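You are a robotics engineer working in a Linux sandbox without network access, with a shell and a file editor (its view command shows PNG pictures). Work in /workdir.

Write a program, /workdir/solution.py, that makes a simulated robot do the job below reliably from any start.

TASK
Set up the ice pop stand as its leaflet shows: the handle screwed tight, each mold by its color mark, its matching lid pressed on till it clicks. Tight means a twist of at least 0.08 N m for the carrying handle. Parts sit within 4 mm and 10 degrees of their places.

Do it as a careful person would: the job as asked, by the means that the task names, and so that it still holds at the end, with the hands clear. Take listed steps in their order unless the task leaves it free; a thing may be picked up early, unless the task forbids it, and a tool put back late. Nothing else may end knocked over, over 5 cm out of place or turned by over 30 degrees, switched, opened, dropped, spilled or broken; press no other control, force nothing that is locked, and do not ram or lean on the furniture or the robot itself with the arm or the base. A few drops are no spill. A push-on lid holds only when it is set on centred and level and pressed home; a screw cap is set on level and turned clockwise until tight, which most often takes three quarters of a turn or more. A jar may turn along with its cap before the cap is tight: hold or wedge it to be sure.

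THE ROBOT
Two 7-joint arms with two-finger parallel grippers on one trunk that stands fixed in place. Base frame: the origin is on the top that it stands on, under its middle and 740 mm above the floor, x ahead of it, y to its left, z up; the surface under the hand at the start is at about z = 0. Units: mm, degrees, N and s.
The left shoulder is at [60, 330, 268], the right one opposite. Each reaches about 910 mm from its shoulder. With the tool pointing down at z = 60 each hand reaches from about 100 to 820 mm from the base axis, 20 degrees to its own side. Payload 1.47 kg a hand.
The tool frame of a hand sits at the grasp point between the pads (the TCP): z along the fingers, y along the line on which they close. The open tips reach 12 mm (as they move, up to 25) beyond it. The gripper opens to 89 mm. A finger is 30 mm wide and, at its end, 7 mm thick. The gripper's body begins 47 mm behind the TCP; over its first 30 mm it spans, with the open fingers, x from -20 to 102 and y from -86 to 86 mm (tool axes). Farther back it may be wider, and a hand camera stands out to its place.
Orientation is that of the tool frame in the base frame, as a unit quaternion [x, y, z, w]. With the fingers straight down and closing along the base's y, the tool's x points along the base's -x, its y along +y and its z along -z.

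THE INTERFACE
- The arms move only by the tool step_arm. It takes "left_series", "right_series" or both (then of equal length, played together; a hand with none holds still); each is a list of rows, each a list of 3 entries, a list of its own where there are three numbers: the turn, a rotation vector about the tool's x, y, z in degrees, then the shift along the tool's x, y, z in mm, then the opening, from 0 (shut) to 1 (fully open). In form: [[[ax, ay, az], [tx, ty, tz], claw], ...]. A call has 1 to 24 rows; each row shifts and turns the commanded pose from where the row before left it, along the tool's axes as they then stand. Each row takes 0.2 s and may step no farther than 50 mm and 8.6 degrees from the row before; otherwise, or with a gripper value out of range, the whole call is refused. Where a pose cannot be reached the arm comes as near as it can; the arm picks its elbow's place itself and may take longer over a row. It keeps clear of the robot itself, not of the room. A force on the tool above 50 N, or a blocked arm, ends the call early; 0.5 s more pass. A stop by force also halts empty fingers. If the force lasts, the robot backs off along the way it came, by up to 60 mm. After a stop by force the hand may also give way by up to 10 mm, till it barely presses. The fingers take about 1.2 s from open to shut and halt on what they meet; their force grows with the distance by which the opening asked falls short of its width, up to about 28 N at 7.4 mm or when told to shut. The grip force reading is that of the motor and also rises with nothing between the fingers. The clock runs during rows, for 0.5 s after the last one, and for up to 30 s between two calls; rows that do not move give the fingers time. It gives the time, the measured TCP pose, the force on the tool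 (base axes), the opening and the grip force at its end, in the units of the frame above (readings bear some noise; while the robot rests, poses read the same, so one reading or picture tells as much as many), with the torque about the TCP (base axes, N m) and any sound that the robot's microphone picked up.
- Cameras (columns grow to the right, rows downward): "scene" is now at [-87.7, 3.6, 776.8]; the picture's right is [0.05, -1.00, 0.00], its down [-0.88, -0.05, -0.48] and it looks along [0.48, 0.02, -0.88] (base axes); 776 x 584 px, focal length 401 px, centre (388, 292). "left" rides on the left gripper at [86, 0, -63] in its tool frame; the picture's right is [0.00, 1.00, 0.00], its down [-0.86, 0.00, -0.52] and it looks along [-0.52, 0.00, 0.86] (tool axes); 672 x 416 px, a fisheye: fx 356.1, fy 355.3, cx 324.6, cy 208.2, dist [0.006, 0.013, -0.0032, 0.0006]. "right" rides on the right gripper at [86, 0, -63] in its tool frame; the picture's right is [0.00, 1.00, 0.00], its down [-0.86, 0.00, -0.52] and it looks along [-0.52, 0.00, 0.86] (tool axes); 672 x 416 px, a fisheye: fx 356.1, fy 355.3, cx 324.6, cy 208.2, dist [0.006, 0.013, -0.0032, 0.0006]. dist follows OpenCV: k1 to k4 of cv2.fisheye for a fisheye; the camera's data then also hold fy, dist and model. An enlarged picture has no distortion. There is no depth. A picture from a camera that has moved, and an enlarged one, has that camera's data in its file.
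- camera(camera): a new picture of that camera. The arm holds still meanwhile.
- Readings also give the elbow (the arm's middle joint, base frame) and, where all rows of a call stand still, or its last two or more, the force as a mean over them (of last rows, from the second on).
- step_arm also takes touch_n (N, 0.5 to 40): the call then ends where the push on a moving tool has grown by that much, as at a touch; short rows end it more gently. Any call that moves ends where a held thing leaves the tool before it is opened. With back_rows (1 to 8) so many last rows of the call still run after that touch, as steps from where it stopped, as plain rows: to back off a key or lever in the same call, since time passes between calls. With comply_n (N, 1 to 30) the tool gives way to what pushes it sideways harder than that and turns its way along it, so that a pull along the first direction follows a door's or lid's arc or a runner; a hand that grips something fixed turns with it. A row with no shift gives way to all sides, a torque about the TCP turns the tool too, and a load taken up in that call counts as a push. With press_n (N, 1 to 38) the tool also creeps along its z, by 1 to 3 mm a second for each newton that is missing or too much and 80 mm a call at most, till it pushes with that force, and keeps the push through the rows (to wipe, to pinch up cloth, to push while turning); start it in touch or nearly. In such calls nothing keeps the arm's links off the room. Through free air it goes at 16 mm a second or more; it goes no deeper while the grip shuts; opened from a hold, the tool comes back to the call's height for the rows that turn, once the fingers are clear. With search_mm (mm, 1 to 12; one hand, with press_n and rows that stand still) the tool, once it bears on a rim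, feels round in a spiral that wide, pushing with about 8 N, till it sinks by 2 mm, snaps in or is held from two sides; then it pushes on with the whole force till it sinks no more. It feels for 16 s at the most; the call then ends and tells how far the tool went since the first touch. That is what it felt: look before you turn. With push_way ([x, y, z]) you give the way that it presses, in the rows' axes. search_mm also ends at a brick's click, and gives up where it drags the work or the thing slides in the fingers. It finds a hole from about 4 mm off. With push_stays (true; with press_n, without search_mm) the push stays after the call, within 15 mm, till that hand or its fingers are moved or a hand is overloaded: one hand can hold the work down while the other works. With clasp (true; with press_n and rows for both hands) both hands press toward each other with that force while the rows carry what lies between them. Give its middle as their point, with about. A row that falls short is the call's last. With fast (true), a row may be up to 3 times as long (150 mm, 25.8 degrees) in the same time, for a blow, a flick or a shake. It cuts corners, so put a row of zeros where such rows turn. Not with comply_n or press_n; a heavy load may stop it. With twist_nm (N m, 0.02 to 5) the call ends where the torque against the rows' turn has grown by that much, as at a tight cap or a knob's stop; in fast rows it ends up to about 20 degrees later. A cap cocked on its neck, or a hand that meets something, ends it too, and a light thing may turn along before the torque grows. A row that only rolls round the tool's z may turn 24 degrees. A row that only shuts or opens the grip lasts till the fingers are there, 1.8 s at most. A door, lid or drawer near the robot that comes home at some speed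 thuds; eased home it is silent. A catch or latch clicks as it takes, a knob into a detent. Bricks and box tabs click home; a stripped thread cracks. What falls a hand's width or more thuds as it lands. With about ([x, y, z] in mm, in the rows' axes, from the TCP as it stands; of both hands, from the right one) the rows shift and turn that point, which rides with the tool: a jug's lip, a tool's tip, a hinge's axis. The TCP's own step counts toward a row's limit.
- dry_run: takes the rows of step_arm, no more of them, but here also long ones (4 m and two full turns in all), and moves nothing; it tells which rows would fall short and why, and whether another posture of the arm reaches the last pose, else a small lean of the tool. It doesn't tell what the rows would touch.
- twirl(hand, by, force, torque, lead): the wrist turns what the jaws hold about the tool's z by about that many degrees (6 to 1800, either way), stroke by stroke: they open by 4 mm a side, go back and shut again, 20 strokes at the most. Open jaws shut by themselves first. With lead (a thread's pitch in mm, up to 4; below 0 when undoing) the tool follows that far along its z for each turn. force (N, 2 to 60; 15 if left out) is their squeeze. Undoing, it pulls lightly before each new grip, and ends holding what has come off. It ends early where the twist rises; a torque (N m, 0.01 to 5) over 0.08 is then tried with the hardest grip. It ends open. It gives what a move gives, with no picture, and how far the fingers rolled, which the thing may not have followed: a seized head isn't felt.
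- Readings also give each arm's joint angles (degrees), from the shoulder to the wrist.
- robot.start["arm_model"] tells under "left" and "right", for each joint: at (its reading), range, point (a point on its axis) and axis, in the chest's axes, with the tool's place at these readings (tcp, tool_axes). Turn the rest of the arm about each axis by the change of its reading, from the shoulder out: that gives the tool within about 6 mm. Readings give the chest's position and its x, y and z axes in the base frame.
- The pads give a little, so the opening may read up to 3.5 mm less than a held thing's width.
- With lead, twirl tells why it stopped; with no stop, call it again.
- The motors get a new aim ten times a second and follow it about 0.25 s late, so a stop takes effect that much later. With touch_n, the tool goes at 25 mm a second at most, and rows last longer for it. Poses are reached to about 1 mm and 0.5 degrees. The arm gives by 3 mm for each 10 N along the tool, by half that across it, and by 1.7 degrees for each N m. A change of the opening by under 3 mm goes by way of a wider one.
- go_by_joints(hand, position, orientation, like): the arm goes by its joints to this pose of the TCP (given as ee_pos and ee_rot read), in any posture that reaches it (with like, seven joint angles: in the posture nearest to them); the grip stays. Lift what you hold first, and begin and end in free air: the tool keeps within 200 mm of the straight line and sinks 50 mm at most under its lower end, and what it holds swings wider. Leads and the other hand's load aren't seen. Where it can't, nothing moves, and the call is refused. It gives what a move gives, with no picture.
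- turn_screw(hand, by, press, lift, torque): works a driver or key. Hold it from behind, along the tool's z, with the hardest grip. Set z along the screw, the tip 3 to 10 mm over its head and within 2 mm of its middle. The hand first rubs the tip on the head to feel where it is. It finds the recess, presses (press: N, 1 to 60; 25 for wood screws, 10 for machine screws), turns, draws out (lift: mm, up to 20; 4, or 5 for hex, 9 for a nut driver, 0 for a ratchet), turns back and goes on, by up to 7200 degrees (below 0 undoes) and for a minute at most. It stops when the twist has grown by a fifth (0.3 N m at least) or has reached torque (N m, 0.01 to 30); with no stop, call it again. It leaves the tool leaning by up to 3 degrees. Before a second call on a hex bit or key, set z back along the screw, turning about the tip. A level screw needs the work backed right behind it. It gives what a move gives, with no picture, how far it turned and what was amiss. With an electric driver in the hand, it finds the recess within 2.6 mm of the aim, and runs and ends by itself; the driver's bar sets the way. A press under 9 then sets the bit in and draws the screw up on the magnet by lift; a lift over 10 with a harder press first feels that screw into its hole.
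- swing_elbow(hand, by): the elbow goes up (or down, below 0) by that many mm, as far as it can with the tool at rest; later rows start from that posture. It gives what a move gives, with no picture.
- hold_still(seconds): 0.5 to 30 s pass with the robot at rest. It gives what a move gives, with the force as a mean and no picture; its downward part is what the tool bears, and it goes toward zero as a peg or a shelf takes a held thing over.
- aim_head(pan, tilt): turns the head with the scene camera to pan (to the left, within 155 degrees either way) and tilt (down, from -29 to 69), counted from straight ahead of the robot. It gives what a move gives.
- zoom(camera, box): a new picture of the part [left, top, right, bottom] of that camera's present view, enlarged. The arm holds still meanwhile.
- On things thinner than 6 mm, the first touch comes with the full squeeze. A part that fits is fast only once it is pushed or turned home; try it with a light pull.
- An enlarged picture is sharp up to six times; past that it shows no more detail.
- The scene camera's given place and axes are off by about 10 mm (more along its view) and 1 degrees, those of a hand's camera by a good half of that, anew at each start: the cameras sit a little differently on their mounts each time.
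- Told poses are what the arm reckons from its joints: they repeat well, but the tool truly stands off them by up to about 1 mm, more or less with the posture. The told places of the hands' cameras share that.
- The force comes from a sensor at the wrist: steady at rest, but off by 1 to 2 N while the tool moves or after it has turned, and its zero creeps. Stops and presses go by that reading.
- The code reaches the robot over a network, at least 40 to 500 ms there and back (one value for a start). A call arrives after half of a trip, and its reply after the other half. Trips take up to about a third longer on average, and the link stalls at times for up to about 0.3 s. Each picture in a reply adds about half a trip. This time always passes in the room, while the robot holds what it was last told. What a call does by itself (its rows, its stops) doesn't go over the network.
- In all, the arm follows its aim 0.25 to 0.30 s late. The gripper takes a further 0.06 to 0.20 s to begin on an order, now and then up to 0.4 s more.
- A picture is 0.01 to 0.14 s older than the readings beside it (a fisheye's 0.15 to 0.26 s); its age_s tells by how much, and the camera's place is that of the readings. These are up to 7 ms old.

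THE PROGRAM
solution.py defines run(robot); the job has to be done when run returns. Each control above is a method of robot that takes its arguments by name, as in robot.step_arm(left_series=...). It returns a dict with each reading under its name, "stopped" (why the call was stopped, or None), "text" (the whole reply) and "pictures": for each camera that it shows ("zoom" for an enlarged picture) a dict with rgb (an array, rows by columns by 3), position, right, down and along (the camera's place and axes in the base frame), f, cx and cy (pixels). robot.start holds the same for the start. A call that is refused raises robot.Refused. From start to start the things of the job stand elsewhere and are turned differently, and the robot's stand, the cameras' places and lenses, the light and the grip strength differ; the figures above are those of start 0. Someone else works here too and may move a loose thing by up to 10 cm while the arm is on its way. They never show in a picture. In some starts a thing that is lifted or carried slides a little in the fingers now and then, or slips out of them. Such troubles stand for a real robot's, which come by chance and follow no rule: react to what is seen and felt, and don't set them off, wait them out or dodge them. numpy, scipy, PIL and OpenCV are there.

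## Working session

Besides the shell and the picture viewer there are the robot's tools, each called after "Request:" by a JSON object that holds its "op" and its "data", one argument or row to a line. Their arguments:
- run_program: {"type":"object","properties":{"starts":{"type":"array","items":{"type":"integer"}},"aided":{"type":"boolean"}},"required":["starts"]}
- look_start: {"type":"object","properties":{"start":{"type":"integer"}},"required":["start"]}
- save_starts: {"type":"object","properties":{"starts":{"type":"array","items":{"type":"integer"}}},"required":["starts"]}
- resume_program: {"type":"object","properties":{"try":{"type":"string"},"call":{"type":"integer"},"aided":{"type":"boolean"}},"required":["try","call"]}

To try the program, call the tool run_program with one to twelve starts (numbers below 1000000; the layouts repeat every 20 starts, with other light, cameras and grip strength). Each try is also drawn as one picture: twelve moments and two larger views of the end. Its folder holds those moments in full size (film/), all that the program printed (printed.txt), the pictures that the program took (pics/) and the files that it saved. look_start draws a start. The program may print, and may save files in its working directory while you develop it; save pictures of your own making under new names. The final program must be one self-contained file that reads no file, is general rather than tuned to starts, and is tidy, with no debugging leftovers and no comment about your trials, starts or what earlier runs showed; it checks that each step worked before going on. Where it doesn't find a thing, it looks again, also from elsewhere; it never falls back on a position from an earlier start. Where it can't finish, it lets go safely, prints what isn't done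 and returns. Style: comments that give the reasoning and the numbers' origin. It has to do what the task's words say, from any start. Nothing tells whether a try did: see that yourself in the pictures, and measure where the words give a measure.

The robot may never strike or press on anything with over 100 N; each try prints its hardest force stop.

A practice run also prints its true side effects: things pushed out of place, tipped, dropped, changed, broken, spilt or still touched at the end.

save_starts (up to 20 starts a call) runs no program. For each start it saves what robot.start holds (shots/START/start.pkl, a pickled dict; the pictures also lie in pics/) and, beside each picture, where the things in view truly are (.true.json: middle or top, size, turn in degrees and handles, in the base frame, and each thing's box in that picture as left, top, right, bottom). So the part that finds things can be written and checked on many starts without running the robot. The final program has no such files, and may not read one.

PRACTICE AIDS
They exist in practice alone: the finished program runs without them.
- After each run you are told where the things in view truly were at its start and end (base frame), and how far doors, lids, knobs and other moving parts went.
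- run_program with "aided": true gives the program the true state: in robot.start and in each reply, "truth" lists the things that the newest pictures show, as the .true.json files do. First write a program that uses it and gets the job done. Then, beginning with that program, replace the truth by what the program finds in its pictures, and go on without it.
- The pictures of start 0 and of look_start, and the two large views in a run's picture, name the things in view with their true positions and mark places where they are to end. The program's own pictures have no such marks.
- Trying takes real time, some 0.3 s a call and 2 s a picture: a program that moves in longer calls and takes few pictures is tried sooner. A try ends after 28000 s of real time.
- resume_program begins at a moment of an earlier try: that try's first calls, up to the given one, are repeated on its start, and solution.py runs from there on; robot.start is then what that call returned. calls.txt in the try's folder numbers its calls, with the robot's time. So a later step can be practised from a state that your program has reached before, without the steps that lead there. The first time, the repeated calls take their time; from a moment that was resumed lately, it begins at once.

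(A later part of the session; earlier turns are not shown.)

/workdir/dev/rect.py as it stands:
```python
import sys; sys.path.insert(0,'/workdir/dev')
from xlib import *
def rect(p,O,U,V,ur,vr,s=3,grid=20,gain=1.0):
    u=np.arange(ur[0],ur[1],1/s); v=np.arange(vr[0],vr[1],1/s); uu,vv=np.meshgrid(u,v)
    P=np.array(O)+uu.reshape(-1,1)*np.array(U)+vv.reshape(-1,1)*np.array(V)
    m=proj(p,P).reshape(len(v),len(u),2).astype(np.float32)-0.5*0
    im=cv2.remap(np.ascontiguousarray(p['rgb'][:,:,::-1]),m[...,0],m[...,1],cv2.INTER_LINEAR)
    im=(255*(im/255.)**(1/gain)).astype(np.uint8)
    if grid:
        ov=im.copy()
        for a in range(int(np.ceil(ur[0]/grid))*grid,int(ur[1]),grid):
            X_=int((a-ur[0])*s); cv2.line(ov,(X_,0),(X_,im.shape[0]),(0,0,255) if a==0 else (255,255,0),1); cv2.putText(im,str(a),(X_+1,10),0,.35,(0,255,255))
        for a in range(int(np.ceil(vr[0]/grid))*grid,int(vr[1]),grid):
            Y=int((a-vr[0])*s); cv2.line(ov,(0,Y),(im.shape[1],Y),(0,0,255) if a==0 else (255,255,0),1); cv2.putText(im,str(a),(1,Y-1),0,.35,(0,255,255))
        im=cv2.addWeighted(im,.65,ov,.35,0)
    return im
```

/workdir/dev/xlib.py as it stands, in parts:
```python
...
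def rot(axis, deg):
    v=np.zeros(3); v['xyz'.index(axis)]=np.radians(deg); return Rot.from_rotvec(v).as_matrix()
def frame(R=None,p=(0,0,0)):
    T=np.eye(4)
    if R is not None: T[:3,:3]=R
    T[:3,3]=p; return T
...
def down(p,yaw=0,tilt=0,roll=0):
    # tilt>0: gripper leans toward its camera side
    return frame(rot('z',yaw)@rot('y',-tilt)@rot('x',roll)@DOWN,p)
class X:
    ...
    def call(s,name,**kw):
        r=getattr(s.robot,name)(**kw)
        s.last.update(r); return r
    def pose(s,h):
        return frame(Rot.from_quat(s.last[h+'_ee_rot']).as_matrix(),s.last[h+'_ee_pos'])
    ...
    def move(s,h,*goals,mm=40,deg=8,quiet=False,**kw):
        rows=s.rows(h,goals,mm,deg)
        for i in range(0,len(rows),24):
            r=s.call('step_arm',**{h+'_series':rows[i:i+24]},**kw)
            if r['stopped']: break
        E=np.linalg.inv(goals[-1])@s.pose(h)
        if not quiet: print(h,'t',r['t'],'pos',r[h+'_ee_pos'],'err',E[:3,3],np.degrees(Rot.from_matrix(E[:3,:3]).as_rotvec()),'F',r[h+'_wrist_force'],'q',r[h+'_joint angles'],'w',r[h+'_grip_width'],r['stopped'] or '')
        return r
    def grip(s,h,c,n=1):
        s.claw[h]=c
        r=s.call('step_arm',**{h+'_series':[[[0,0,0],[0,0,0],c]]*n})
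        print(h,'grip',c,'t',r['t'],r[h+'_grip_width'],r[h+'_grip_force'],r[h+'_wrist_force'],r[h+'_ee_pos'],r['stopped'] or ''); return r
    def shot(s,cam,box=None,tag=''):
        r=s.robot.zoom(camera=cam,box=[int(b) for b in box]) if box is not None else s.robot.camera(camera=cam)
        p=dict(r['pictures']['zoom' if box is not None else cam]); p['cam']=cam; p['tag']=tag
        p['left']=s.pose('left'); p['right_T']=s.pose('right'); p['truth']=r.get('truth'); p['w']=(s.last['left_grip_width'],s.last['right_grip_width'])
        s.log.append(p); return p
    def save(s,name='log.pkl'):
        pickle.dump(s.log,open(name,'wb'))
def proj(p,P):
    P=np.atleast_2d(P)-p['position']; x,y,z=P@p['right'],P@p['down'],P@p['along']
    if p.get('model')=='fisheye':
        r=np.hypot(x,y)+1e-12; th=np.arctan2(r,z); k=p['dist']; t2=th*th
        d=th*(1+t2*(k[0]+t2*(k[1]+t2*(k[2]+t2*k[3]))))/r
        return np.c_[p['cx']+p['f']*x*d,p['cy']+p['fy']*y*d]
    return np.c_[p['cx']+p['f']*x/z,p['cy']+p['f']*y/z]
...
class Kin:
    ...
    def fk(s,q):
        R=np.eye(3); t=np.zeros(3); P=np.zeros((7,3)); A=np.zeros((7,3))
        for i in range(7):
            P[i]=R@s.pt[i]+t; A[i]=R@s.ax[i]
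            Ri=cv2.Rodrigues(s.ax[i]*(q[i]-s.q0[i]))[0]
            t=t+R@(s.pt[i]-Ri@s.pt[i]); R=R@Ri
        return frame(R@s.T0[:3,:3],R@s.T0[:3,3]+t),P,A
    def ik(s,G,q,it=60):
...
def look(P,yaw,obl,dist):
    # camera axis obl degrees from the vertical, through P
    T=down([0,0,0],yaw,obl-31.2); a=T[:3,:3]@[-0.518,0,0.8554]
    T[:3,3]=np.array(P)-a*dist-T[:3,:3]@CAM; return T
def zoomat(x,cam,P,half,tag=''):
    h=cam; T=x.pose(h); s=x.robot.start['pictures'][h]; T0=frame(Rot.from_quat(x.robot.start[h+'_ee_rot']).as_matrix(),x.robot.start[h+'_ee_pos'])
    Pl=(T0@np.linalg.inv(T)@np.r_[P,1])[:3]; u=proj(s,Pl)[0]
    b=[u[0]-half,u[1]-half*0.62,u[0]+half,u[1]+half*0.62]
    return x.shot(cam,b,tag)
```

Request:
{"op": "run_program", "data": {
  "starts": [6],
  "aided": true
}}

```text
start 6: the program ran to its end; ended at 35 s after 39 calls; force stops 0; side effects: none; picture: runs/005_start6/film.png
truly, at the start (base frame, mm): pop stand middle [303.0, -7.0, 25.0], turned -90.0 degrees; pop mold middle [267.0, 203.0, 21.0], turned -93.0 degrees; pop mold middle [391.0, 195.0, 21.0], turned -93.0 degrees; pop mold middle [332.0, 285.0, 21.0], turned -93.0 degrees; pop mold middle [446.0, 278.0, 21.0], turned -93.0 degrees; pop mold middle [286.0, -170.0, 21.0], turned -90.0 degrees; pop mold middle [371.0, -256.0, 21.0], turned -90.0 degrees; stick lid middle [410.0, 83.0, 71.0], turned -90.0 degrees; stick lid middle [410.0, 7.0, 71.0], turned -90.0 degrees; stick lid middle [410.0, -69.0, 71.0], turned -90.0 degrees; stick lid middle [478.0, 83.0, 71.0], turned -90.0 degrees; stick lid middle [478.0, 7.0, 71.0], turned -90.0 degrees; stick lid middle [478.0, -69.0, 71.0], turned -90.0 degrees; carrying handle middle [466.0, -192.0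, 82.0], turned 16.0 degrees; lid rack middle [449.0, 7.0, 40.0], turned -90.0 degrees; ice pop leaflet middle [620.0, -7.0, 133.0], turned -90.0 degrees
truly, at the end (base frame, mm): pop stand middle [303.0, -7.0, 25.0], turned -90.0 degrees; pop mold middle [267.0, 203.0, 21.0], turned -93.0 degrees; pop mold middle [391.0, 195.0, 21.0], turned -93.0 degrees; pop mold middle [332.0, 285.0, 21.0], turned -93.0 degrees; pop mold middle [446.0, 278.0, 21.0], turned -93.0 degrees; pop mold middle [286.0, -170.0, 21.0], turned -90.0 degrees; pop mold middle [371.0, -256.0, 21.0], turned -90.0 degrees; stick lid middle [410.0, 83.0, 71.0], turned -90.0 degrees; stick lid middle [410.0, 7.0, 71.0], turned -90.0 degrees; stick lid middle [410.0, -69.0, 71.0], turned -90.0 degrees; stick lid middle [478.0, 83.0, 71.0], turned -90.0 degrees; stick lid middle [478.0, 7.0, 71.0], turned -90.0 degrees; stick lid middle [478.0, -69.0, 71.0], turned -90.0 degrees; carrying handle middle [466.0, -192.0, 82.0], turned 16.0 degrees; handle board middle [374.0, -213.0, 16.0], turned -90.0 degrees; lid rack middle [449.0, 7.0, 40.0], turned -90.0 degrees
 w 88.8 
right t 6.6 pos [254.6, -6.9, 195.9] err [0.27 0.1  0.67] [-0.12  0.14  0.46] F [0.0, 0.0, -0.2] q [74.8, -16.1, -15.2, 138.5, -4.6, 57.2, -117.0] w 88.8 
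right t 10.1 pos [303.7, -18.4, 204.1] err [ 1.12  0.7  -0.51] [-0.03 -0.26 -0.25] F [-0.7, 0.4, -1.3] q [60.8, -23.5, -14.2, 149.0, 13.4, 39.1, -52.5] w 88.8 
right t 12.0 pos [302.6, 52.1, 193.1] err [-0.06 -0.4  -0.27] [-0.16  0.24  0.01] F [0.1, 0.5, -1.0] q [61.5, 1.2, -3.0, 121.0, -2.3, 60.9, -30.4] w 88.8 
right t 15.4 pos [368.3, -7.3, 231.3] err [-0.05  0.3   0.73] [-0.12 -0.17  0.11] F [-0.5, 0.3, -1.6] q [52.2, -4.9, -5.3, 122.1, -1.6, 62.2, 47.7] w 88.8 
right t 17.3 pos [263.0, -8.0, 238.4] err [0.72 1.   0.63] [ 0.28  0.27 -0.16] F [-0.6, 0.3, -2.1] q [57.8, -26.4, 13.2, 146.3, -30.4, 51.9, 87.3] w 88.8 
right t 19.6 pos [272.5, -35.5, 179.3] err [-0.29 -1.41 -1.03] [-0.02 -0.03  0.18] F [-0.6, 0.6, -1.8] q [65.5, -35.5, -15.4, 167.8, -38.3, 18.9, 38.9] w 88.8 
right t 22.5 pos [303.8, 67.7, 152.2] err [0.45 0.8  0.61] [ 0.2  -0.   -0.28] F [-0.3, 0.5, -0.9] q [90.6, 19.4, -31.5, 106.7, 0.8, 73.0, -31.3] w 88.8 
{'position': array([303. , 169.4, 185. ]), 'right': array([ 1.,  0., -0.]), 'down': array([ 0.  , -0.64,  0.76]), 'along': array([-0.  , -0.76, -0.64]), 'f': 1968.7, 'cx': 339.3, 'cy': 334.1, 'age_s': 0.198, 'cam': 'right', 'tag': 'stud', 'left': array([[ -1. ,   0. ,   0. , 399.8],
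       [  0. ,   1. ,   0. , 329.7],
       [  0. ,   0. ,  -1. , 329.8],
       [  0. ,   0. ,   0. ,   1. ]]), 'right_T': array([[ -0.  ,   1.  ,  -0.  , 303.8 ],
       [  0.95,   0.  ,  -0.32,  67.7 ],
       [ -0.32,  -0.  ,  -0.95, 152.2 ],
       [  0.  ,   0.  ,   0.  ,   1.  ]]), 'w': (88.8, 88.8)}
right t 25.2 pos [327.9, -200.7, 300.3] err [-0.7 -2.1 -0.3] [-0.    0.16  0.4 ] F [-0.1, 0.4, -1.1] q [75.7, -46.8, -34.6, 135.5, -24.4, 85.9, -37.4] w 88.8 
right t 28.3 pos [330.4, -199.1, 300.4] err [-0.4  0.9 -0.4] [ 0.34 -0.23 -0.34] F [0.2, -0.2, -0.4] q [99.2, -61.0, -44.2, 133.0, -38.2, 97.6, -112.0] w 88.8 
right t 30.1 pos [326.2, -169.7, 122.5] err [0.59 0.3  0.44] [-0.22  0.49 -0.06] F [-0.1, -0.3, 0.2] q [119.8, -59.6, -86.8, 130.5, -35.1, 86.7, -118.0] w 88.8 
right t 32.6 pos [211.7, -169.6, 136.9] err [-0.15  0.4   0.08] [ 0.17 -0.43  0.32] F [0.4, -0.1, -0.4] q [92.4, -71.3, -32.9, 176.7, -52.2, 75.3, -83.9] w 88.8 
right t 34.5 pos [286.4, -192.3, 232.7] err [-0.16 -0.3   0.7 ] [-0.2   0.31 -0.3 ] F [0.1, 0.2, -0.5] q [88.7, -76.2, -28.0, 165.7, -55.5, 85.0, -96.8] w 88.8
```

```bash
cd /workdir && cat >> dev/rect.py <<'E'
def sheet(ims,cols,name,scale=1):
    ims=[cv2.resize(i,None,fx=scale,fy=scale,interpolation=cv2.INTER_AREA) if scale!=1 else i for i in ims]
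    h=max(i.shape[0] for i in ims); w=max(i.shape[1] for i in ims)
    rows=-(-len(ims)//cols); out=np.zeros((rows*h,cols*w,3),np.uint8)
    for k,i in enumerate(ims): out[k//cols*h:k//cols*h+i.shape[0],k%cols*w:k%cols*w+i.shape[1]]=i
    cv2.imwrite(name,out)
def bgr(p): return np.ascontiguousarray(p['rgb'][:,:,::-1])
E
python3 - <<'E'
import sys; sys.path.insert(0,'/workdir/dev')
from rect import *
L=pickle.load(open('runs/005_start6/log.pkl','rb'))
sheet([bgr(L[i]) for i in (0,2,6,8,15,17)],2,'pics/a.png')
sheet([bgr(L[i]) for i in (19,21,22,23)],2,'pics/b.png')
E
```

```text
(no output)
```

View /workdir/pics/a.png

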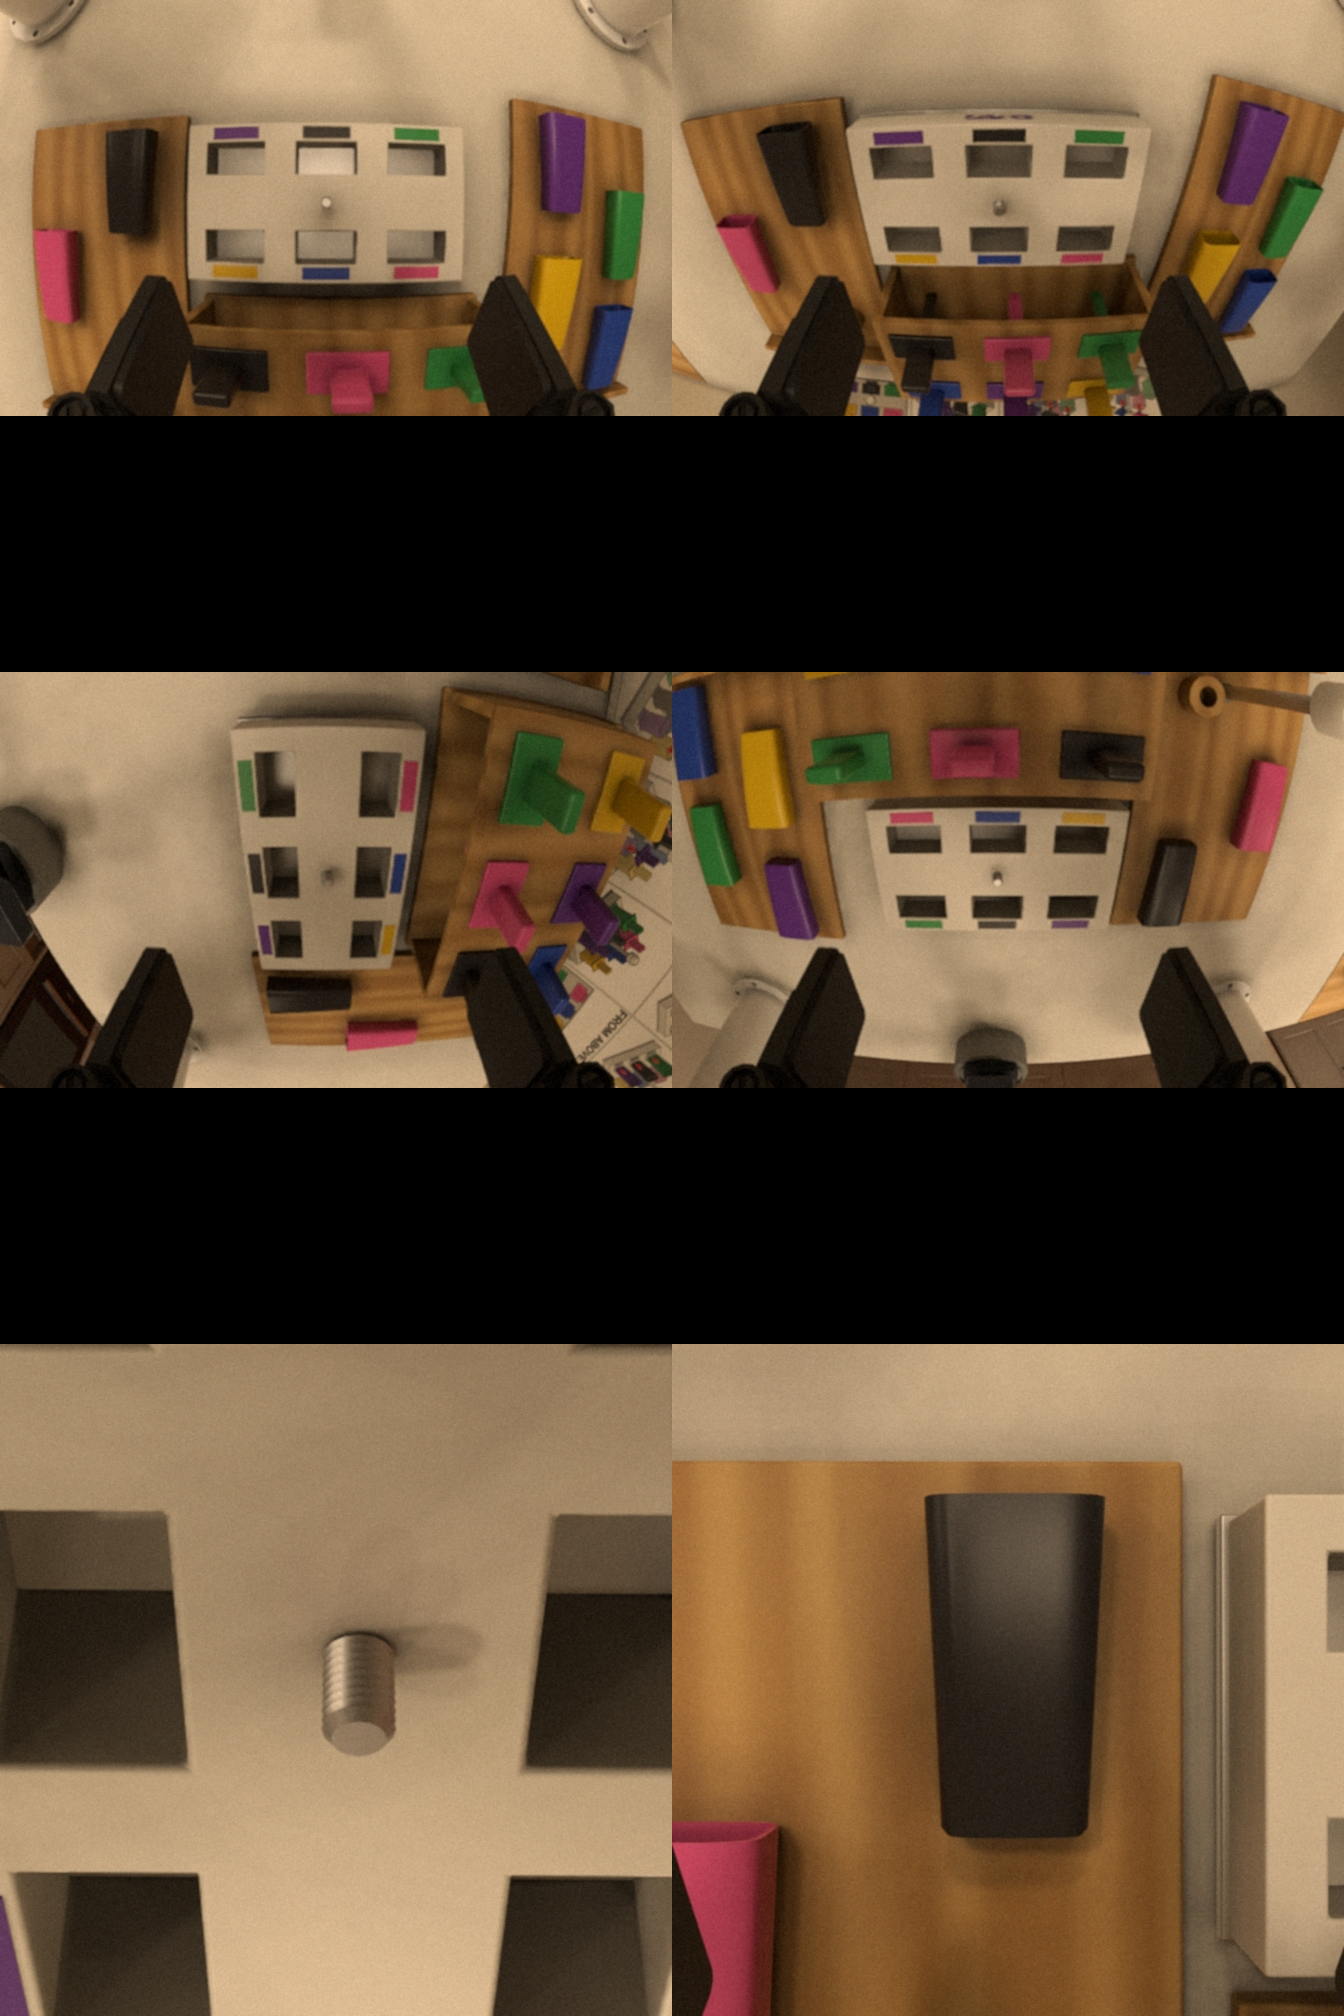

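View /workdir/pics/b.png

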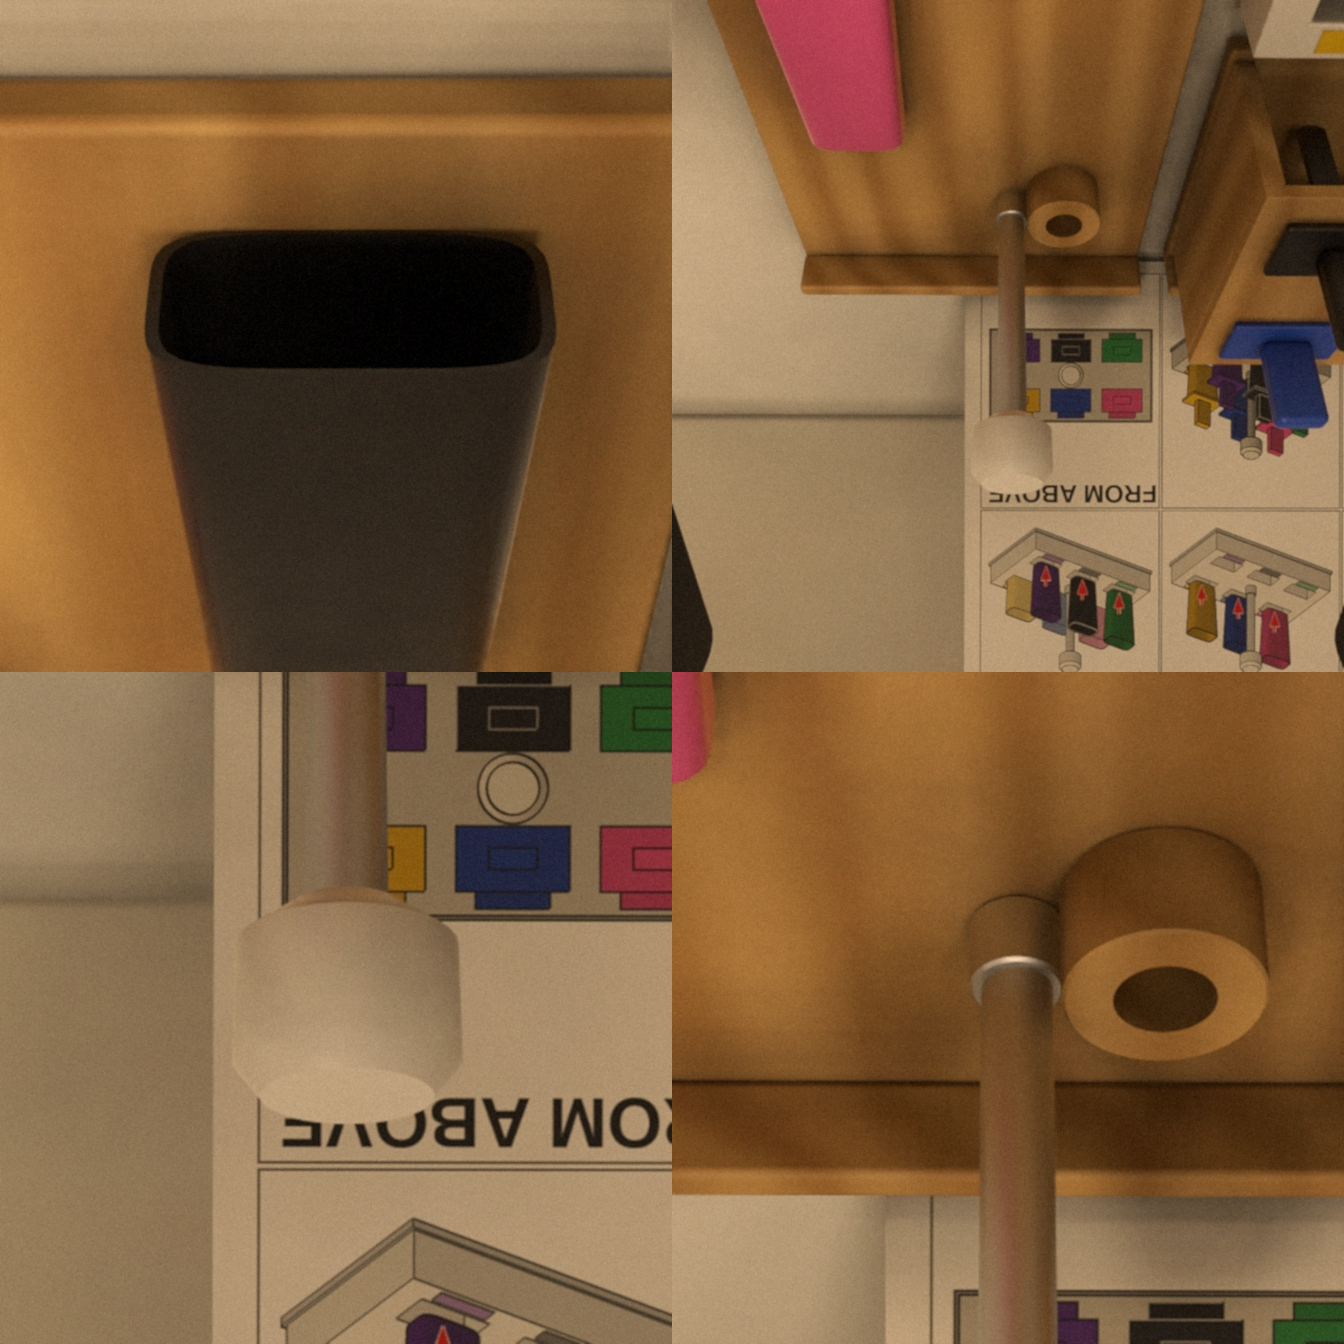

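```bash
cd /workdir && cat > dev/m1.py <<'E'
import sys; sys.path.insert(0,'/workdir/dev')
from rect import *
from scipy.optimize import least_squares
L=pickle.load(open('runs/005_start6/log.pkl','rb'))
V=[p for p in L if p['tag']=='stand']
def corr(p,c,key='right_T'):
    T=p[key]; R=T[:3,:3]; dR=R@Rot.from_rotvec(np.radians(c[3:])).as_matrix()@R.T
    q=dict(p); q['position']=p['position']+R@c[:3]
    for k in('right','down','along'): q[k]=dR@p[k]
    return q
def marks(g):
    x,y,z,yaw,a,b=g
    return np.array([[sx*b,k*a,0] for sx in(1,-1) for k in(1,0,-1)])@rot('z',yaw).T+[x,y,z]
g0=np.array([303,-7,34,0,68,53.]); c0=np.zeros(6)
for it in range(3):
    obs=[]
    for i,p in enumerate(V):
        q=corr(p,c0)
        for j,m in enumerate(marks(g0)):
            s=4; im=rect(q,m,[1,0,0],[0,1,0],(-14,14),(-28,28),s,0).astype(float)
            ch=np.log(im+8); 
            col=ch[(28-10)*s:(28+10)*s,(14-2)*s:(14+2)*s].reshape(-1,3); col=np.median(col,0)
            bg=np.median(im[:3*s,8*s:20*s].reshape(-1,3),0); col=np.exp(col)-8
            d=np.linalg.norm(im-col,axis=2)/np.linalg.norm(bg-col)
            n,lab,st,cen=cv2.connectedComponentsWithStats(cv2.morphologyEx((d<0.5).astype(np.uint8),cv2.MORPH_OPEN,np.ones((9,9))))
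            k=lab[28*s,14*s]
            if k==0 or not 280<st[k,4]/s/s<420: continue
            P=m+[cen[k][0]/s-14,cen[k][1]/s-28,0]
            obs.append((i,j,proj(q,P)[0],st[k,2]/s,st[k,3]/s,st[k,4]/s/s))
    def res(v):
        M=marks(v[:6]); Q=[corr(p,v[6:]) for p in V]
        return np.concatenate([proj(Q[i],M[j])[0]-u for i,j,u,*_ in obs])
    r=least_squares(res,np.r_[g0,c0],loss='soft_l1'); g0,c0=r.x[:6],r.x[6:]
    print(len(obs),g0,c0,np.std(r.fun))
print(np.median([o[3:] for o in obs],0))
for i in range(len(V)): print(i,np.array([f for o,f in zip(obs,r.fun.reshape(-1,2)) if o[0]==i]).ravel())
pickle.dump((g0,c0),open('dev/cal6.pkl','wb'))
ims=[rect(corr(V[i],c0),g0[:3],[0,-1,0],[-1,0,0],(-112,112),(-66,66),5,10,1.2) for i in (0,6)]
sheet(ims,1,'pics/a.png')
E
python3 dev/m1.py
```

```text
31 [303.13  -6.5   37.14  -0.62  66.89  51.08] [-5.67 -0.6   5.14 -0.08 -0.45  0.46] 0.5848044558849197
46 [302.87  -6.89  37.55  -0.05  66.32  50.72] [-7.27 -2.46  6.17 -0.16 -0.35 -0.16] 0.5742885662347403
45 [302.86  -6.89  37.54  -0.05  66.46  50.82] [-6.91 -2.45  5.82 -0.15 -0.38 -0.16] 0.5792049803267187
[  9.25  34.   299.12]
0 [1.46 0.1  0.56 0.16 0.01 0.42 0.04 0.44 0.86 0.49 0.55 0.71]
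1 [-1.16 -1.1  -0.14 -0.7  -0.05 -0.47 -0.23 -0.25 -0.14 -0.14  0.39 -0.51]
2 [-0.03  0.35 -0.16 -0.22 -0.08 -0.06 -0.16 -0.5  -0.16  0.2 ]
3 [-0.24  2.02 -0.36  1.19 -0.49  1.22 -0.49  1.18 -0.52  0.99 -0.52  1.19]
4 [ 0.28  0.25  0.55 -0.27  0.52 -0.53  1.25 -0.03  1.1  -0.29  0.68 -0.5 ]
5 [-0.3  -0.42  0.02 -0.15 -0.83 -0.11 -0.45 -0.18]
6 [-0.9  -0.37 -0.54 -0.12 -0.37 -0.15 -0.47  0.03 -0.49 -0.39 -0.26 -0.22]
7 [ 0.64 -0.44  0.48 -0.04  0.25  0.17  0.18 -0.19  0.33 -0.29  0.35 -0.02]
```

View /workdir/pics/a.png

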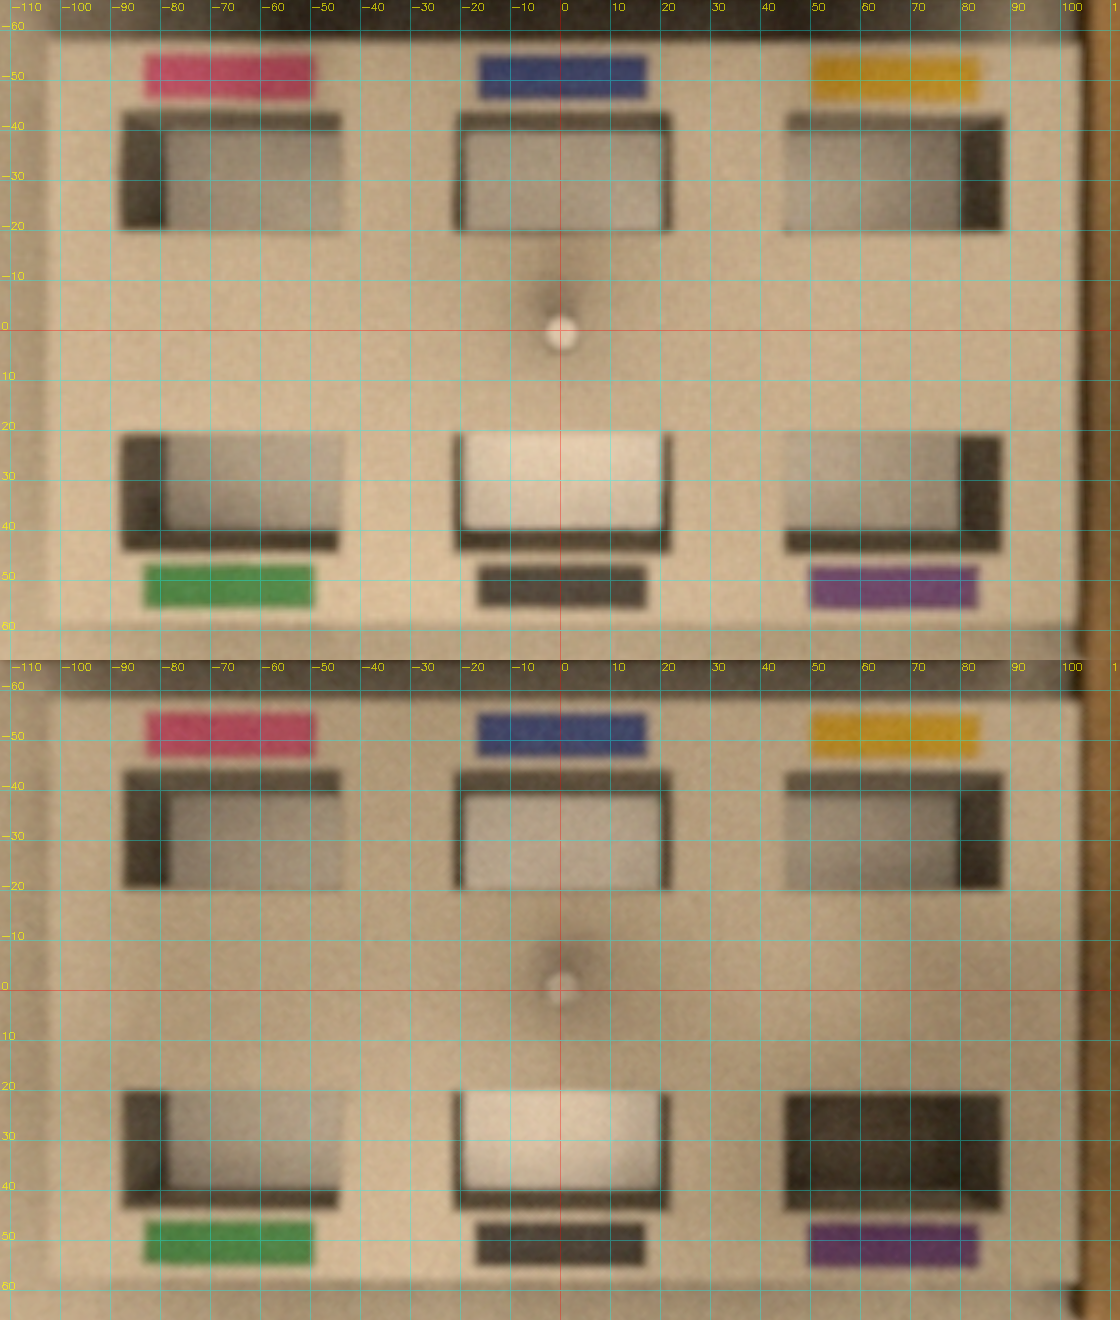

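```bash
cd /workdir
cat > dev/e3.py <<'E'
def brief(r):
    print('   |',' | '.join(l for l in r['text'].split('\n') if not any(k in l for k in('elbow','chest','head pan','left_','left j')))[:900])
def run(robot):
    x=X(robot); tr=robot.start['truth']
    S=np.array([t for t in tr if t['name']=='pop stand'][0]['centre']); S[2]=37
    H=np.array([t for t in tr if t['name']=='carrying handle'][0]['centre'])
    x.move('left',down([330,300,300],90))
    x.move('right',down([H[0],H[1],250],-90))
    x.grip('right',0.65)
    G=down([H[0],H[1],155],-90)
    x.move('right',G,mm=20)
    for i in range(3): x.move('right',G)
    x.grip('right',0.); x.shot('right')
    x.move('right',down([H[0],H[1],260],-90),mm=20)
    brief(x.call('hold_still',seconds=1))
    x.move('right',down([S[0],S[1],260],-90))
    G=down([S[0],S[1],155-10+49+6],-90)
    x.move('right',G,mm=20);x.move('right',G)
    x.shot('right'); zoomat(x,'right',S+[0,0,15],56)
    x.move('left',look(S+[0,0,30],0,65,260)); zoomat(x,'left',S+[0,0,15],56)
    r=x.move('right',down([S[0],S[1],155-10+30],-90),mm=2,touch_n=3); brief(r)
    zoomat(x,'left',S+[0,0,15],56)
    r=x.call('step_arm',right_series=[[[0,0,0],[0,0,0],0]]*5,press_n=8,search_mm=4); brief(r)
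    zoomat(x,'left',S+[0,0,15],56)
    for i in range(3):
        r=x.call('twirl',hand='right',by=720,force=15,torque=0.12,lead=1.25); brief(r)
        zoomat(x,'left',S+[0,0,15],56)
        if r['stopped']: break
    x.grip('right',0.65)
    T=x.pose('right'); T[2,3]+=60; x.move('right',T)
    x.shot('scene')
    x.save()
E
cat dev/xlib.py dev/e3.py > solution.py
```

```text
(no output)
```

Request:
{"op": "run_program", "data": {
  "starts": [6],
  "aided": true
}}

```text
start 6: the program ran to its end; ended at 139 s after 29 calls; force stops 0; side effects: none; picture: runs/006_start6/film.png
truly, at the start (base frame, mm): pop stand middle [303.0, -7.0, 25.0], turned -90.0 degrees; pop mold middle [267.0, 203.0, 21.0], turned -93.0 degrees; pop mold middle [391.0, 195.0, 21.0], turned -93.0 degrees; pop mold middle [332.0, 285.0, 21.0], turned -93.0 degrees; pop mold middle [446.0, 278.0, 21.0], turned -93.0 degrees; pop mold middle [286.0, -170.0, 21.0], turned -90.0 degrees; pop mold middle [371.0, -256.0, 21.0], turned -90.0 degrees; stick lid middle [410.0, 83.0, 71.0], turned -90.0 degrees; stick lid middle [410.0, 7.0, 71.0], turned -90.0 degrees; stick lid middle [410.0, -69.0, 71.0], turned -90.0 degrees; stick lid middle [478.0, 83.0, 71.0], turned -90.0 degrees; stick lid middle [478.0, 7.0, 71.0], turned -90.0 degrees; stick lid middle [478.0, -69.0, 71.0], turned -90.0 degrees; carrying handle middle [466.0, -192.0, 82.0], turned 16.0 degrees; lid rack middle [449.0, 7.0, 40.0], turned -90.0 degrees; ice pop leaflet middle [620.0, -7.0, 133.0], turned -90.0 degrees
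truly, at the end (base frame, mm): pop stand middle [303.0, -7.0, 25.0], turned -91.0 degrees; pop mold middle [267.0, 203.0, 21.0], turned -93.0 degrees; pop mold middle [391.0, 195.0, 21.0], turned -93.0 degrees; pop mold middle [332.0, 285.0, 21.0], turned -93.0 degrees; pop mold middle [446.0, 278.0, 21.0], turned -93.0 degrees; pop mold middle [286.0, -170.0, 21.0], turned -90.0 degrees; pop mold middle [371.0, -256.0, 21.0], turned -90.0 degrees; stick lid middle [410.0, 83.0, 71.0], turned -90.0 degrees; stick lid middle [410.0, 7.0, 71.0], turned -90.0 degrees; stick lid middle [410.0, -69.0, 71.0], turned -90.0 degrees; stick lid middle [478.0, 83.0, 71.0], turned -90.0 degrees; stick lid middle [478.0, 7.0, 71.0], turned -90.0 degrees; stick lid middle [478.0, -69.0, 71.0], turned -90.0 degrees; carrying handle middle [303.0, -7.0, 109.0], turned -25.0 degrees; lid rack middle [449.0, 7.0, 40.0], turned -90.0 degrees; handle board middle [374.0, -213.0, 16.0], turned -90.0 degrees
3.0, -0.9, 57.4, -36.1] w 32.1 
left t 26.0 pos [175.7, -7.3, 172.0] err [-1.31 -0.3   1.33] [ 0.15 -0.03 -0.29] F [0.1, 0.3, -0.2] q [43.3, -25.7, 43.9, 151.2, -22.5, 46.7, -79.7] w 88.8 
right t 28.0 pos [303.0, -6.7, 193.4] err [  0.3   0.  -18.4] [0.24 0.08 0.  ] F [0.1, 0.2, 0.1] q [56.6, -10.0, -3.5, 133.7, -0.4, 56.4, -36.7] w 32.1 stopped in row 6 (right hand): the force on the tool changed by as much as was asked; the commanded pose now lies on the row's line, as far along as the tool got
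   | t: 28.0 | right_ee_pos: [303.0, -6.7, 193.4] | right_ee_rot: [0.707, 0.707, -0.001, -0.002] | right_wrist_force: [0.1, 0.2, 0.1] | right_ft_torque: [-0.03, 0.02, 0.01] | right_grip_width: 32.1 | right_grip_force: 27.9 | right_joint angles: [56.6, -10.0, -3.5, 133.7, -0.4, 56.4, -36.7] | right joints allow a turn about the tool's z of: [210.0, -140.0] | stopped in row 6 (right hand): the force on the tool changed by as much as was asked; the commanded pose now lies on the row's line, as far along as the tool got
   | t: 45.5 | right_ee_pos: [303.9, -5.1, 190.2] | right_ee_rot: [0.711, 0.703, 0.0, 0.0] | right_wrist_force: [0.3, -0.5, 7.8] | right_mean force: [-0.12, 0.22, 7.01] | right_ft_torque: [-0.06, 0.01, 0.02] | right_grip_width: 31.6 | right_grip_force: 27.8 | right_joint angles: [55.5, -9.5, -2.2, 133.7, -0.5, 55.8, -35.9] | right joints allow a turn about the tool's z of: [210.0, -140.0] | the right tool went since the first touch: [0.5, 0.7, -3.1]
   | t: 88.7 | right_ee_pos: [303.1, -6.5, 179.7] | right_ee_rot: [-0.705, 0.709, 0.003, 0.004] | right_wrist_force: [-0.1, -0.1, -0.2] | right_mean force: [-0.11, 0.03, -0.22] | right_ft_torque: [0.0, 0.0, -0.01] | right_grip_width: 47.5 | right_grip_force: 0.2 | right_joint angles: [24.7, -10.5, 27.4, 135.4, 6.3, 53.6, 138.3] | fingers rolled: 720.0 | strokes: 5
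   | t: 136.2 | right_ee_pos: [303.0, -7.5, 179.2] | right_ee_rot: [0.934, 0.357, 0.002, -0.004] | right_wrist_force: [-0.3, 0.2, -0.6] | right_mean force: [-0.23, 0.24, -0.56] | right_ft_torque: [-0.02, -0.04, 0.01] | right_grip_width: 47.5 | right_grip_force: 0.1 | right_joint angles: [31.4, -10.0, 20.9, 135.6, 4.7, 53.5, 7.4] | fingers rolled: 382.0 | strokes: 5 | stopped: the twist at the wrist rose to the torque asked for
right grip 0.65 t 137.5 57.5 0.2 [-0.2, 0.2, -0.5] [303.0, -7.5, 179.2] 
right t 138.6 pos [303.2, -7.6, 239.4] err [ 0.08  0.21 -0.2 ] [-0. -0.  0.] F [-0.1, 0.5, -0.4] q [31.3, -14.2, 20.0, 129.1, 5.6, 63.9, 6.5] w 57.5
```

```bash
cd /workdir && head -14 runs/006_start6/printed.txt | cut -c1-260; python3 - <<'E'
import sys; sys.path.insert(0,'/workdir/dev')
from rect import *
L=pickle.load(open('runs/006_start6/log.pkl','rb'))
sheet([bgr(L[i]) for i in (0,1,2,3,4,5,6,7)],4,'pics/a.png',0.55)
E
```

```text
left t 3.1 pos [329.6, 300.5, 300.5] err [-0.5  0.4 -0.5] [-0.24  0.08  0.16] F [0.0, 0.5, -0.2] q [16.5, -41.7, -7.4, 139.9, -4.8, 81.8, -78.4] w 88.8 
right t 6.2 pos [466.2, -192.2, 250.1] err [-0.2  0.2 -0.1] [0.   0.   0.32] F [-0.4, 0.4, -1.0] q [43.9, -9.4, -23.7, 122.5, -4.1, 66.1, -67.5] w 88.8 
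right grip 0.65 t 7.7 58.1 0.1 [-0.3, 0.4, -1.0] [466.0, -192.2, 250.2] 
right t 9.4 pos [466.2, -192.8, 155.1] err [-0.8  0.2 -0.1] [ 0.08 -0.08 -0.16] F [-0.4, 0.5, -1.2] q [43.0, -2.5, -24.1, 132.3, -1.4, 50.1, -70.5] w 58.1 
right t 10.3 pos [466.0, -191.6, 155.1] err [ 0.4  0.  -0.1] [ 0.    0.   -0.16] F [-0.6, 0.3, -0.9] q [43.0, -2.5, -24.0, 132.3, -1.4, 50.1, -70.3] w 58.1 
right t 11.2 pos [466.0, -191.7, 155.0] err [0.3 0.  0. ] [ 0.   -0.16  0.32] F [-0.4, 0.4, -1.0] q [43.0, -2.5, -24.0, 132.3, -1.4, 50.1, -69.8] w 58.1 
right t 12.1 pos [466.1, -192.0, 154.9] err [0.  0.1 0.1] [ 0.16  0.49 -0.16] F [-0.3, 0.2, -1.1] q [42.9, -2.6, -24.2, 132.4, -0.8, 49.9, -71.0] w 58.1 
right grip 0.0 t 13.6 32.1 27.7 [-0.3, 0.3, -0.8] [466.0, -191.9, 155.0] 
right t 15.6 pos [465.1, -191.9, 260.0] err [ 0.1 -0.9  0. ] [-0.16 -0.   -0.16] F [0.0, 0.3, -1.9] q [42.2, -9.8, -21.9, 121.4, -4.0, 67.7, -68.1] w 32.1 
   | t: 17.3 | right_ee_pos: [465.3, -192.0, 259.7] | right_ee_rot: [0.706, 0.708, 0.001, 0.001] | right_wrist_force: [-0.4, 0.3, -2.0] | right_mean force: [-0.36, 0.32, -1.98] | right_ft_torque: [-0.04, -0.08, -0.01] | right_grip_width: 32.1 | right_grip_forc
right t 19.4 pos [303.2, -6.3, 260.2] err [ 0.7  0.2 -0.2] [-0.08 -0.08  0.16] F [-0.3, 0.4, -1.8] q [57.3, -13.5, -3.8, 125.7, -1.1, 67.8, -35.9] w 32.1 
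right t 20.9 pos [303.5, -7.6, 200.1] err [-0.6  0.5 -0.1] [-0.08 -0.08  0.16] F [-0.6, 0.2, -1.5] q [56.7, -10.6, -3.5, 133.1, -0.9, 57.5, -36.2] w 32.1 
right t 21.8 pos [303.5, -6.4, 199.2] err [0.6 0.5 0.8] [-0.08 -0.08  0.16] F [-0.3, 0.4, -1.4] q [56.7, -10.4, -3.5, 133.0, -0.9, 57.4, -36.1] w 32.1 
left t 26.0 pos [175.7, -7.3, 172.0] err [-1.31 -0.3   1.33] [ 0.15 -0.03 -0.29] F [0.1, 0.3, -0.2] q [43.3, -25.7, 43.9, 151.2, -22.5, 46.7, -79.7] w 88.8 
```

View /workdir/pics/a.png

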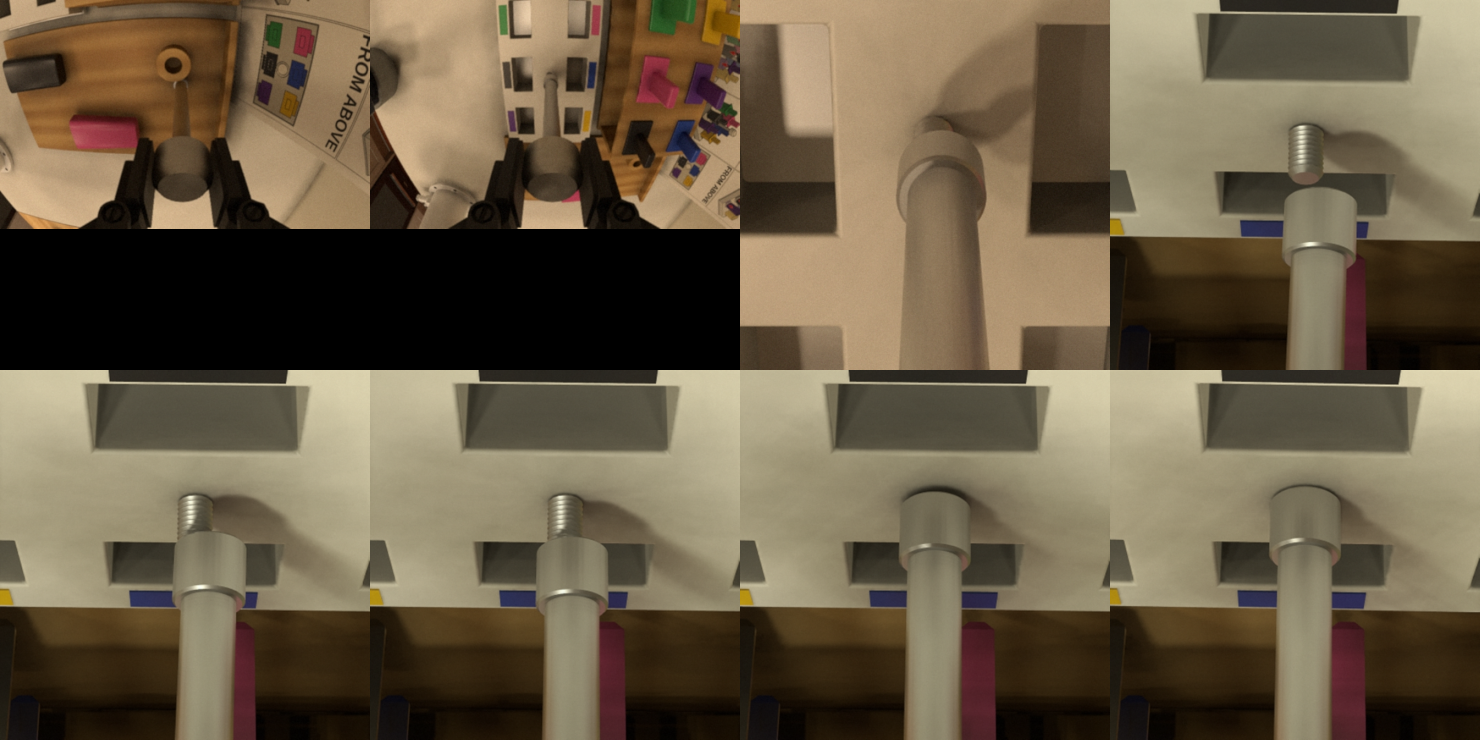

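```bash
cd /workdir
cat > dev/m2.py <<'E'
import sys,re; sys.path.insert(0,'/workdir/dev')
from rect import *
st=pickle.load(open('shots/6/start.pkl','rb')); K=Kin(st,'right')
S=np.array([303,-7,37.]);M=[286,-170,21];H=np.array([466,-192,82.])
G=[down([330,-100,300])]+[look(S,*a) for a in [(0,0,260),(0,31,260),(-90,10,260),(-90,35,260),(-180,30,300),(-180,0,300),(-135,0,240),(-90,50,230)]]+[down([330,-200,300],-90),down([330,-200,300],0),look(M,0,0,200),look(M,0,50,230),look(H,0,60,330)]
Q=[np.array(eval(re.search(r'q (\[.*?\])',l).group(1))) for l in open('runs/005_start6/printed.txt') if l.startswith('right t')]
q=np.array(st['right_joint angles'])
for g,qt in zip(G,Q):
    qq=np.radians(q); T=K.fk(qq)[0]; rv=Rot.from_matrix(T[:3,:3].T@g[:3,:3]).as_rotvec()
    for u in np.linspace(0,1,30)[1:]:
        qq,ok=K.ik(frame(T[:3,:3]@Rot.from_rotvec(rv*u).as_matrix(),T[:3,3]+(g[:3,3]-T[:3,3])*u),qq)
    print(qt,np.degrees(qq)-qt); q=qt
E
python3 dev/m2.py
```

```text
[  65.1  -25.9  -20.1  128.3   -9.    76.6 -130.9] [ 0.49 -0.31 -0.43  0.13 -0.16 -0.11  0.09]
[  64.3   14.9  -28.9  105.4   24.3   88.8 -152.2] [-0.03 -0.03  0.03  0.05 -0.1   0.04  0.33]
[  74.8  -16.1  -15.2  138.5   -4.6   57.2 -117. ] [ 0.24 -0.12 -0.19 -0.07 -0.24  0.23 -0.15]
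[ 60.8 -23.5 -14.2 149.   13.4  39.1 -52.5] [-0.74 -0.29  0.65  0.5   0.88 -0.22 -0.59]
[ 61.5   1.2  -3.  121.   -2.3  60.9 -30.4] [ 0.71  0.1  -0.78 -0.23  0.13  0.28 -0.06]
[ 52.2  -4.9  -5.3 122.1  -1.6  62.2  47.7] [ 2.28 -0.2  -2.21 -0.02 -0.13 -0.04  0.09]
[ 57.8 -26.4  13.2 146.3 -30.4  51.9  87.3] [-3.25 -0.06  3.08 -0.37  2.   -0.13 -1.12]
[ 65.5 -35.5 -15.4 167.8 -38.3  18.9  38.9] [-0.08  0.18 -0.32 -0.03 -0.23 -0.11 -0.19]
[ 90.6  19.4 -31.5 106.7   0.8  73.  -31.3] [-1.03 -0.57  1.51  0.34 -0.9  -0.14  0.94]
[ 75.7 -46.8 -34.6 135.5 -24.4  85.9 -37.4] [ 0.28  0.44 -0.32 -0.26 -0.14 -0.04 -0.45]
[  99.2  -61.   -44.2  133.   -38.2   97.6 -112. ] [-0.12 -0.44 -0.03  0.11  0.02  0.03  0.18]
[ 119.8  -59.6  -86.8  130.5  -35.1   86.7 -118. ] [-0.07 -0.26  0.31  0.06 -0.55  0.19  0.38]
[ 92.4 -71.3 -32.9 176.7 -52.2  75.3 -83.9] [ 0.03 -0.79 -0.5   0.01 -0.08  0.55 -0.58]
[ 88.7 -76.2 -28.  165.7 -55.5  85.  -96.8] [0.21 0.03 0.33 0.   0.07 0.35 0.61]
```

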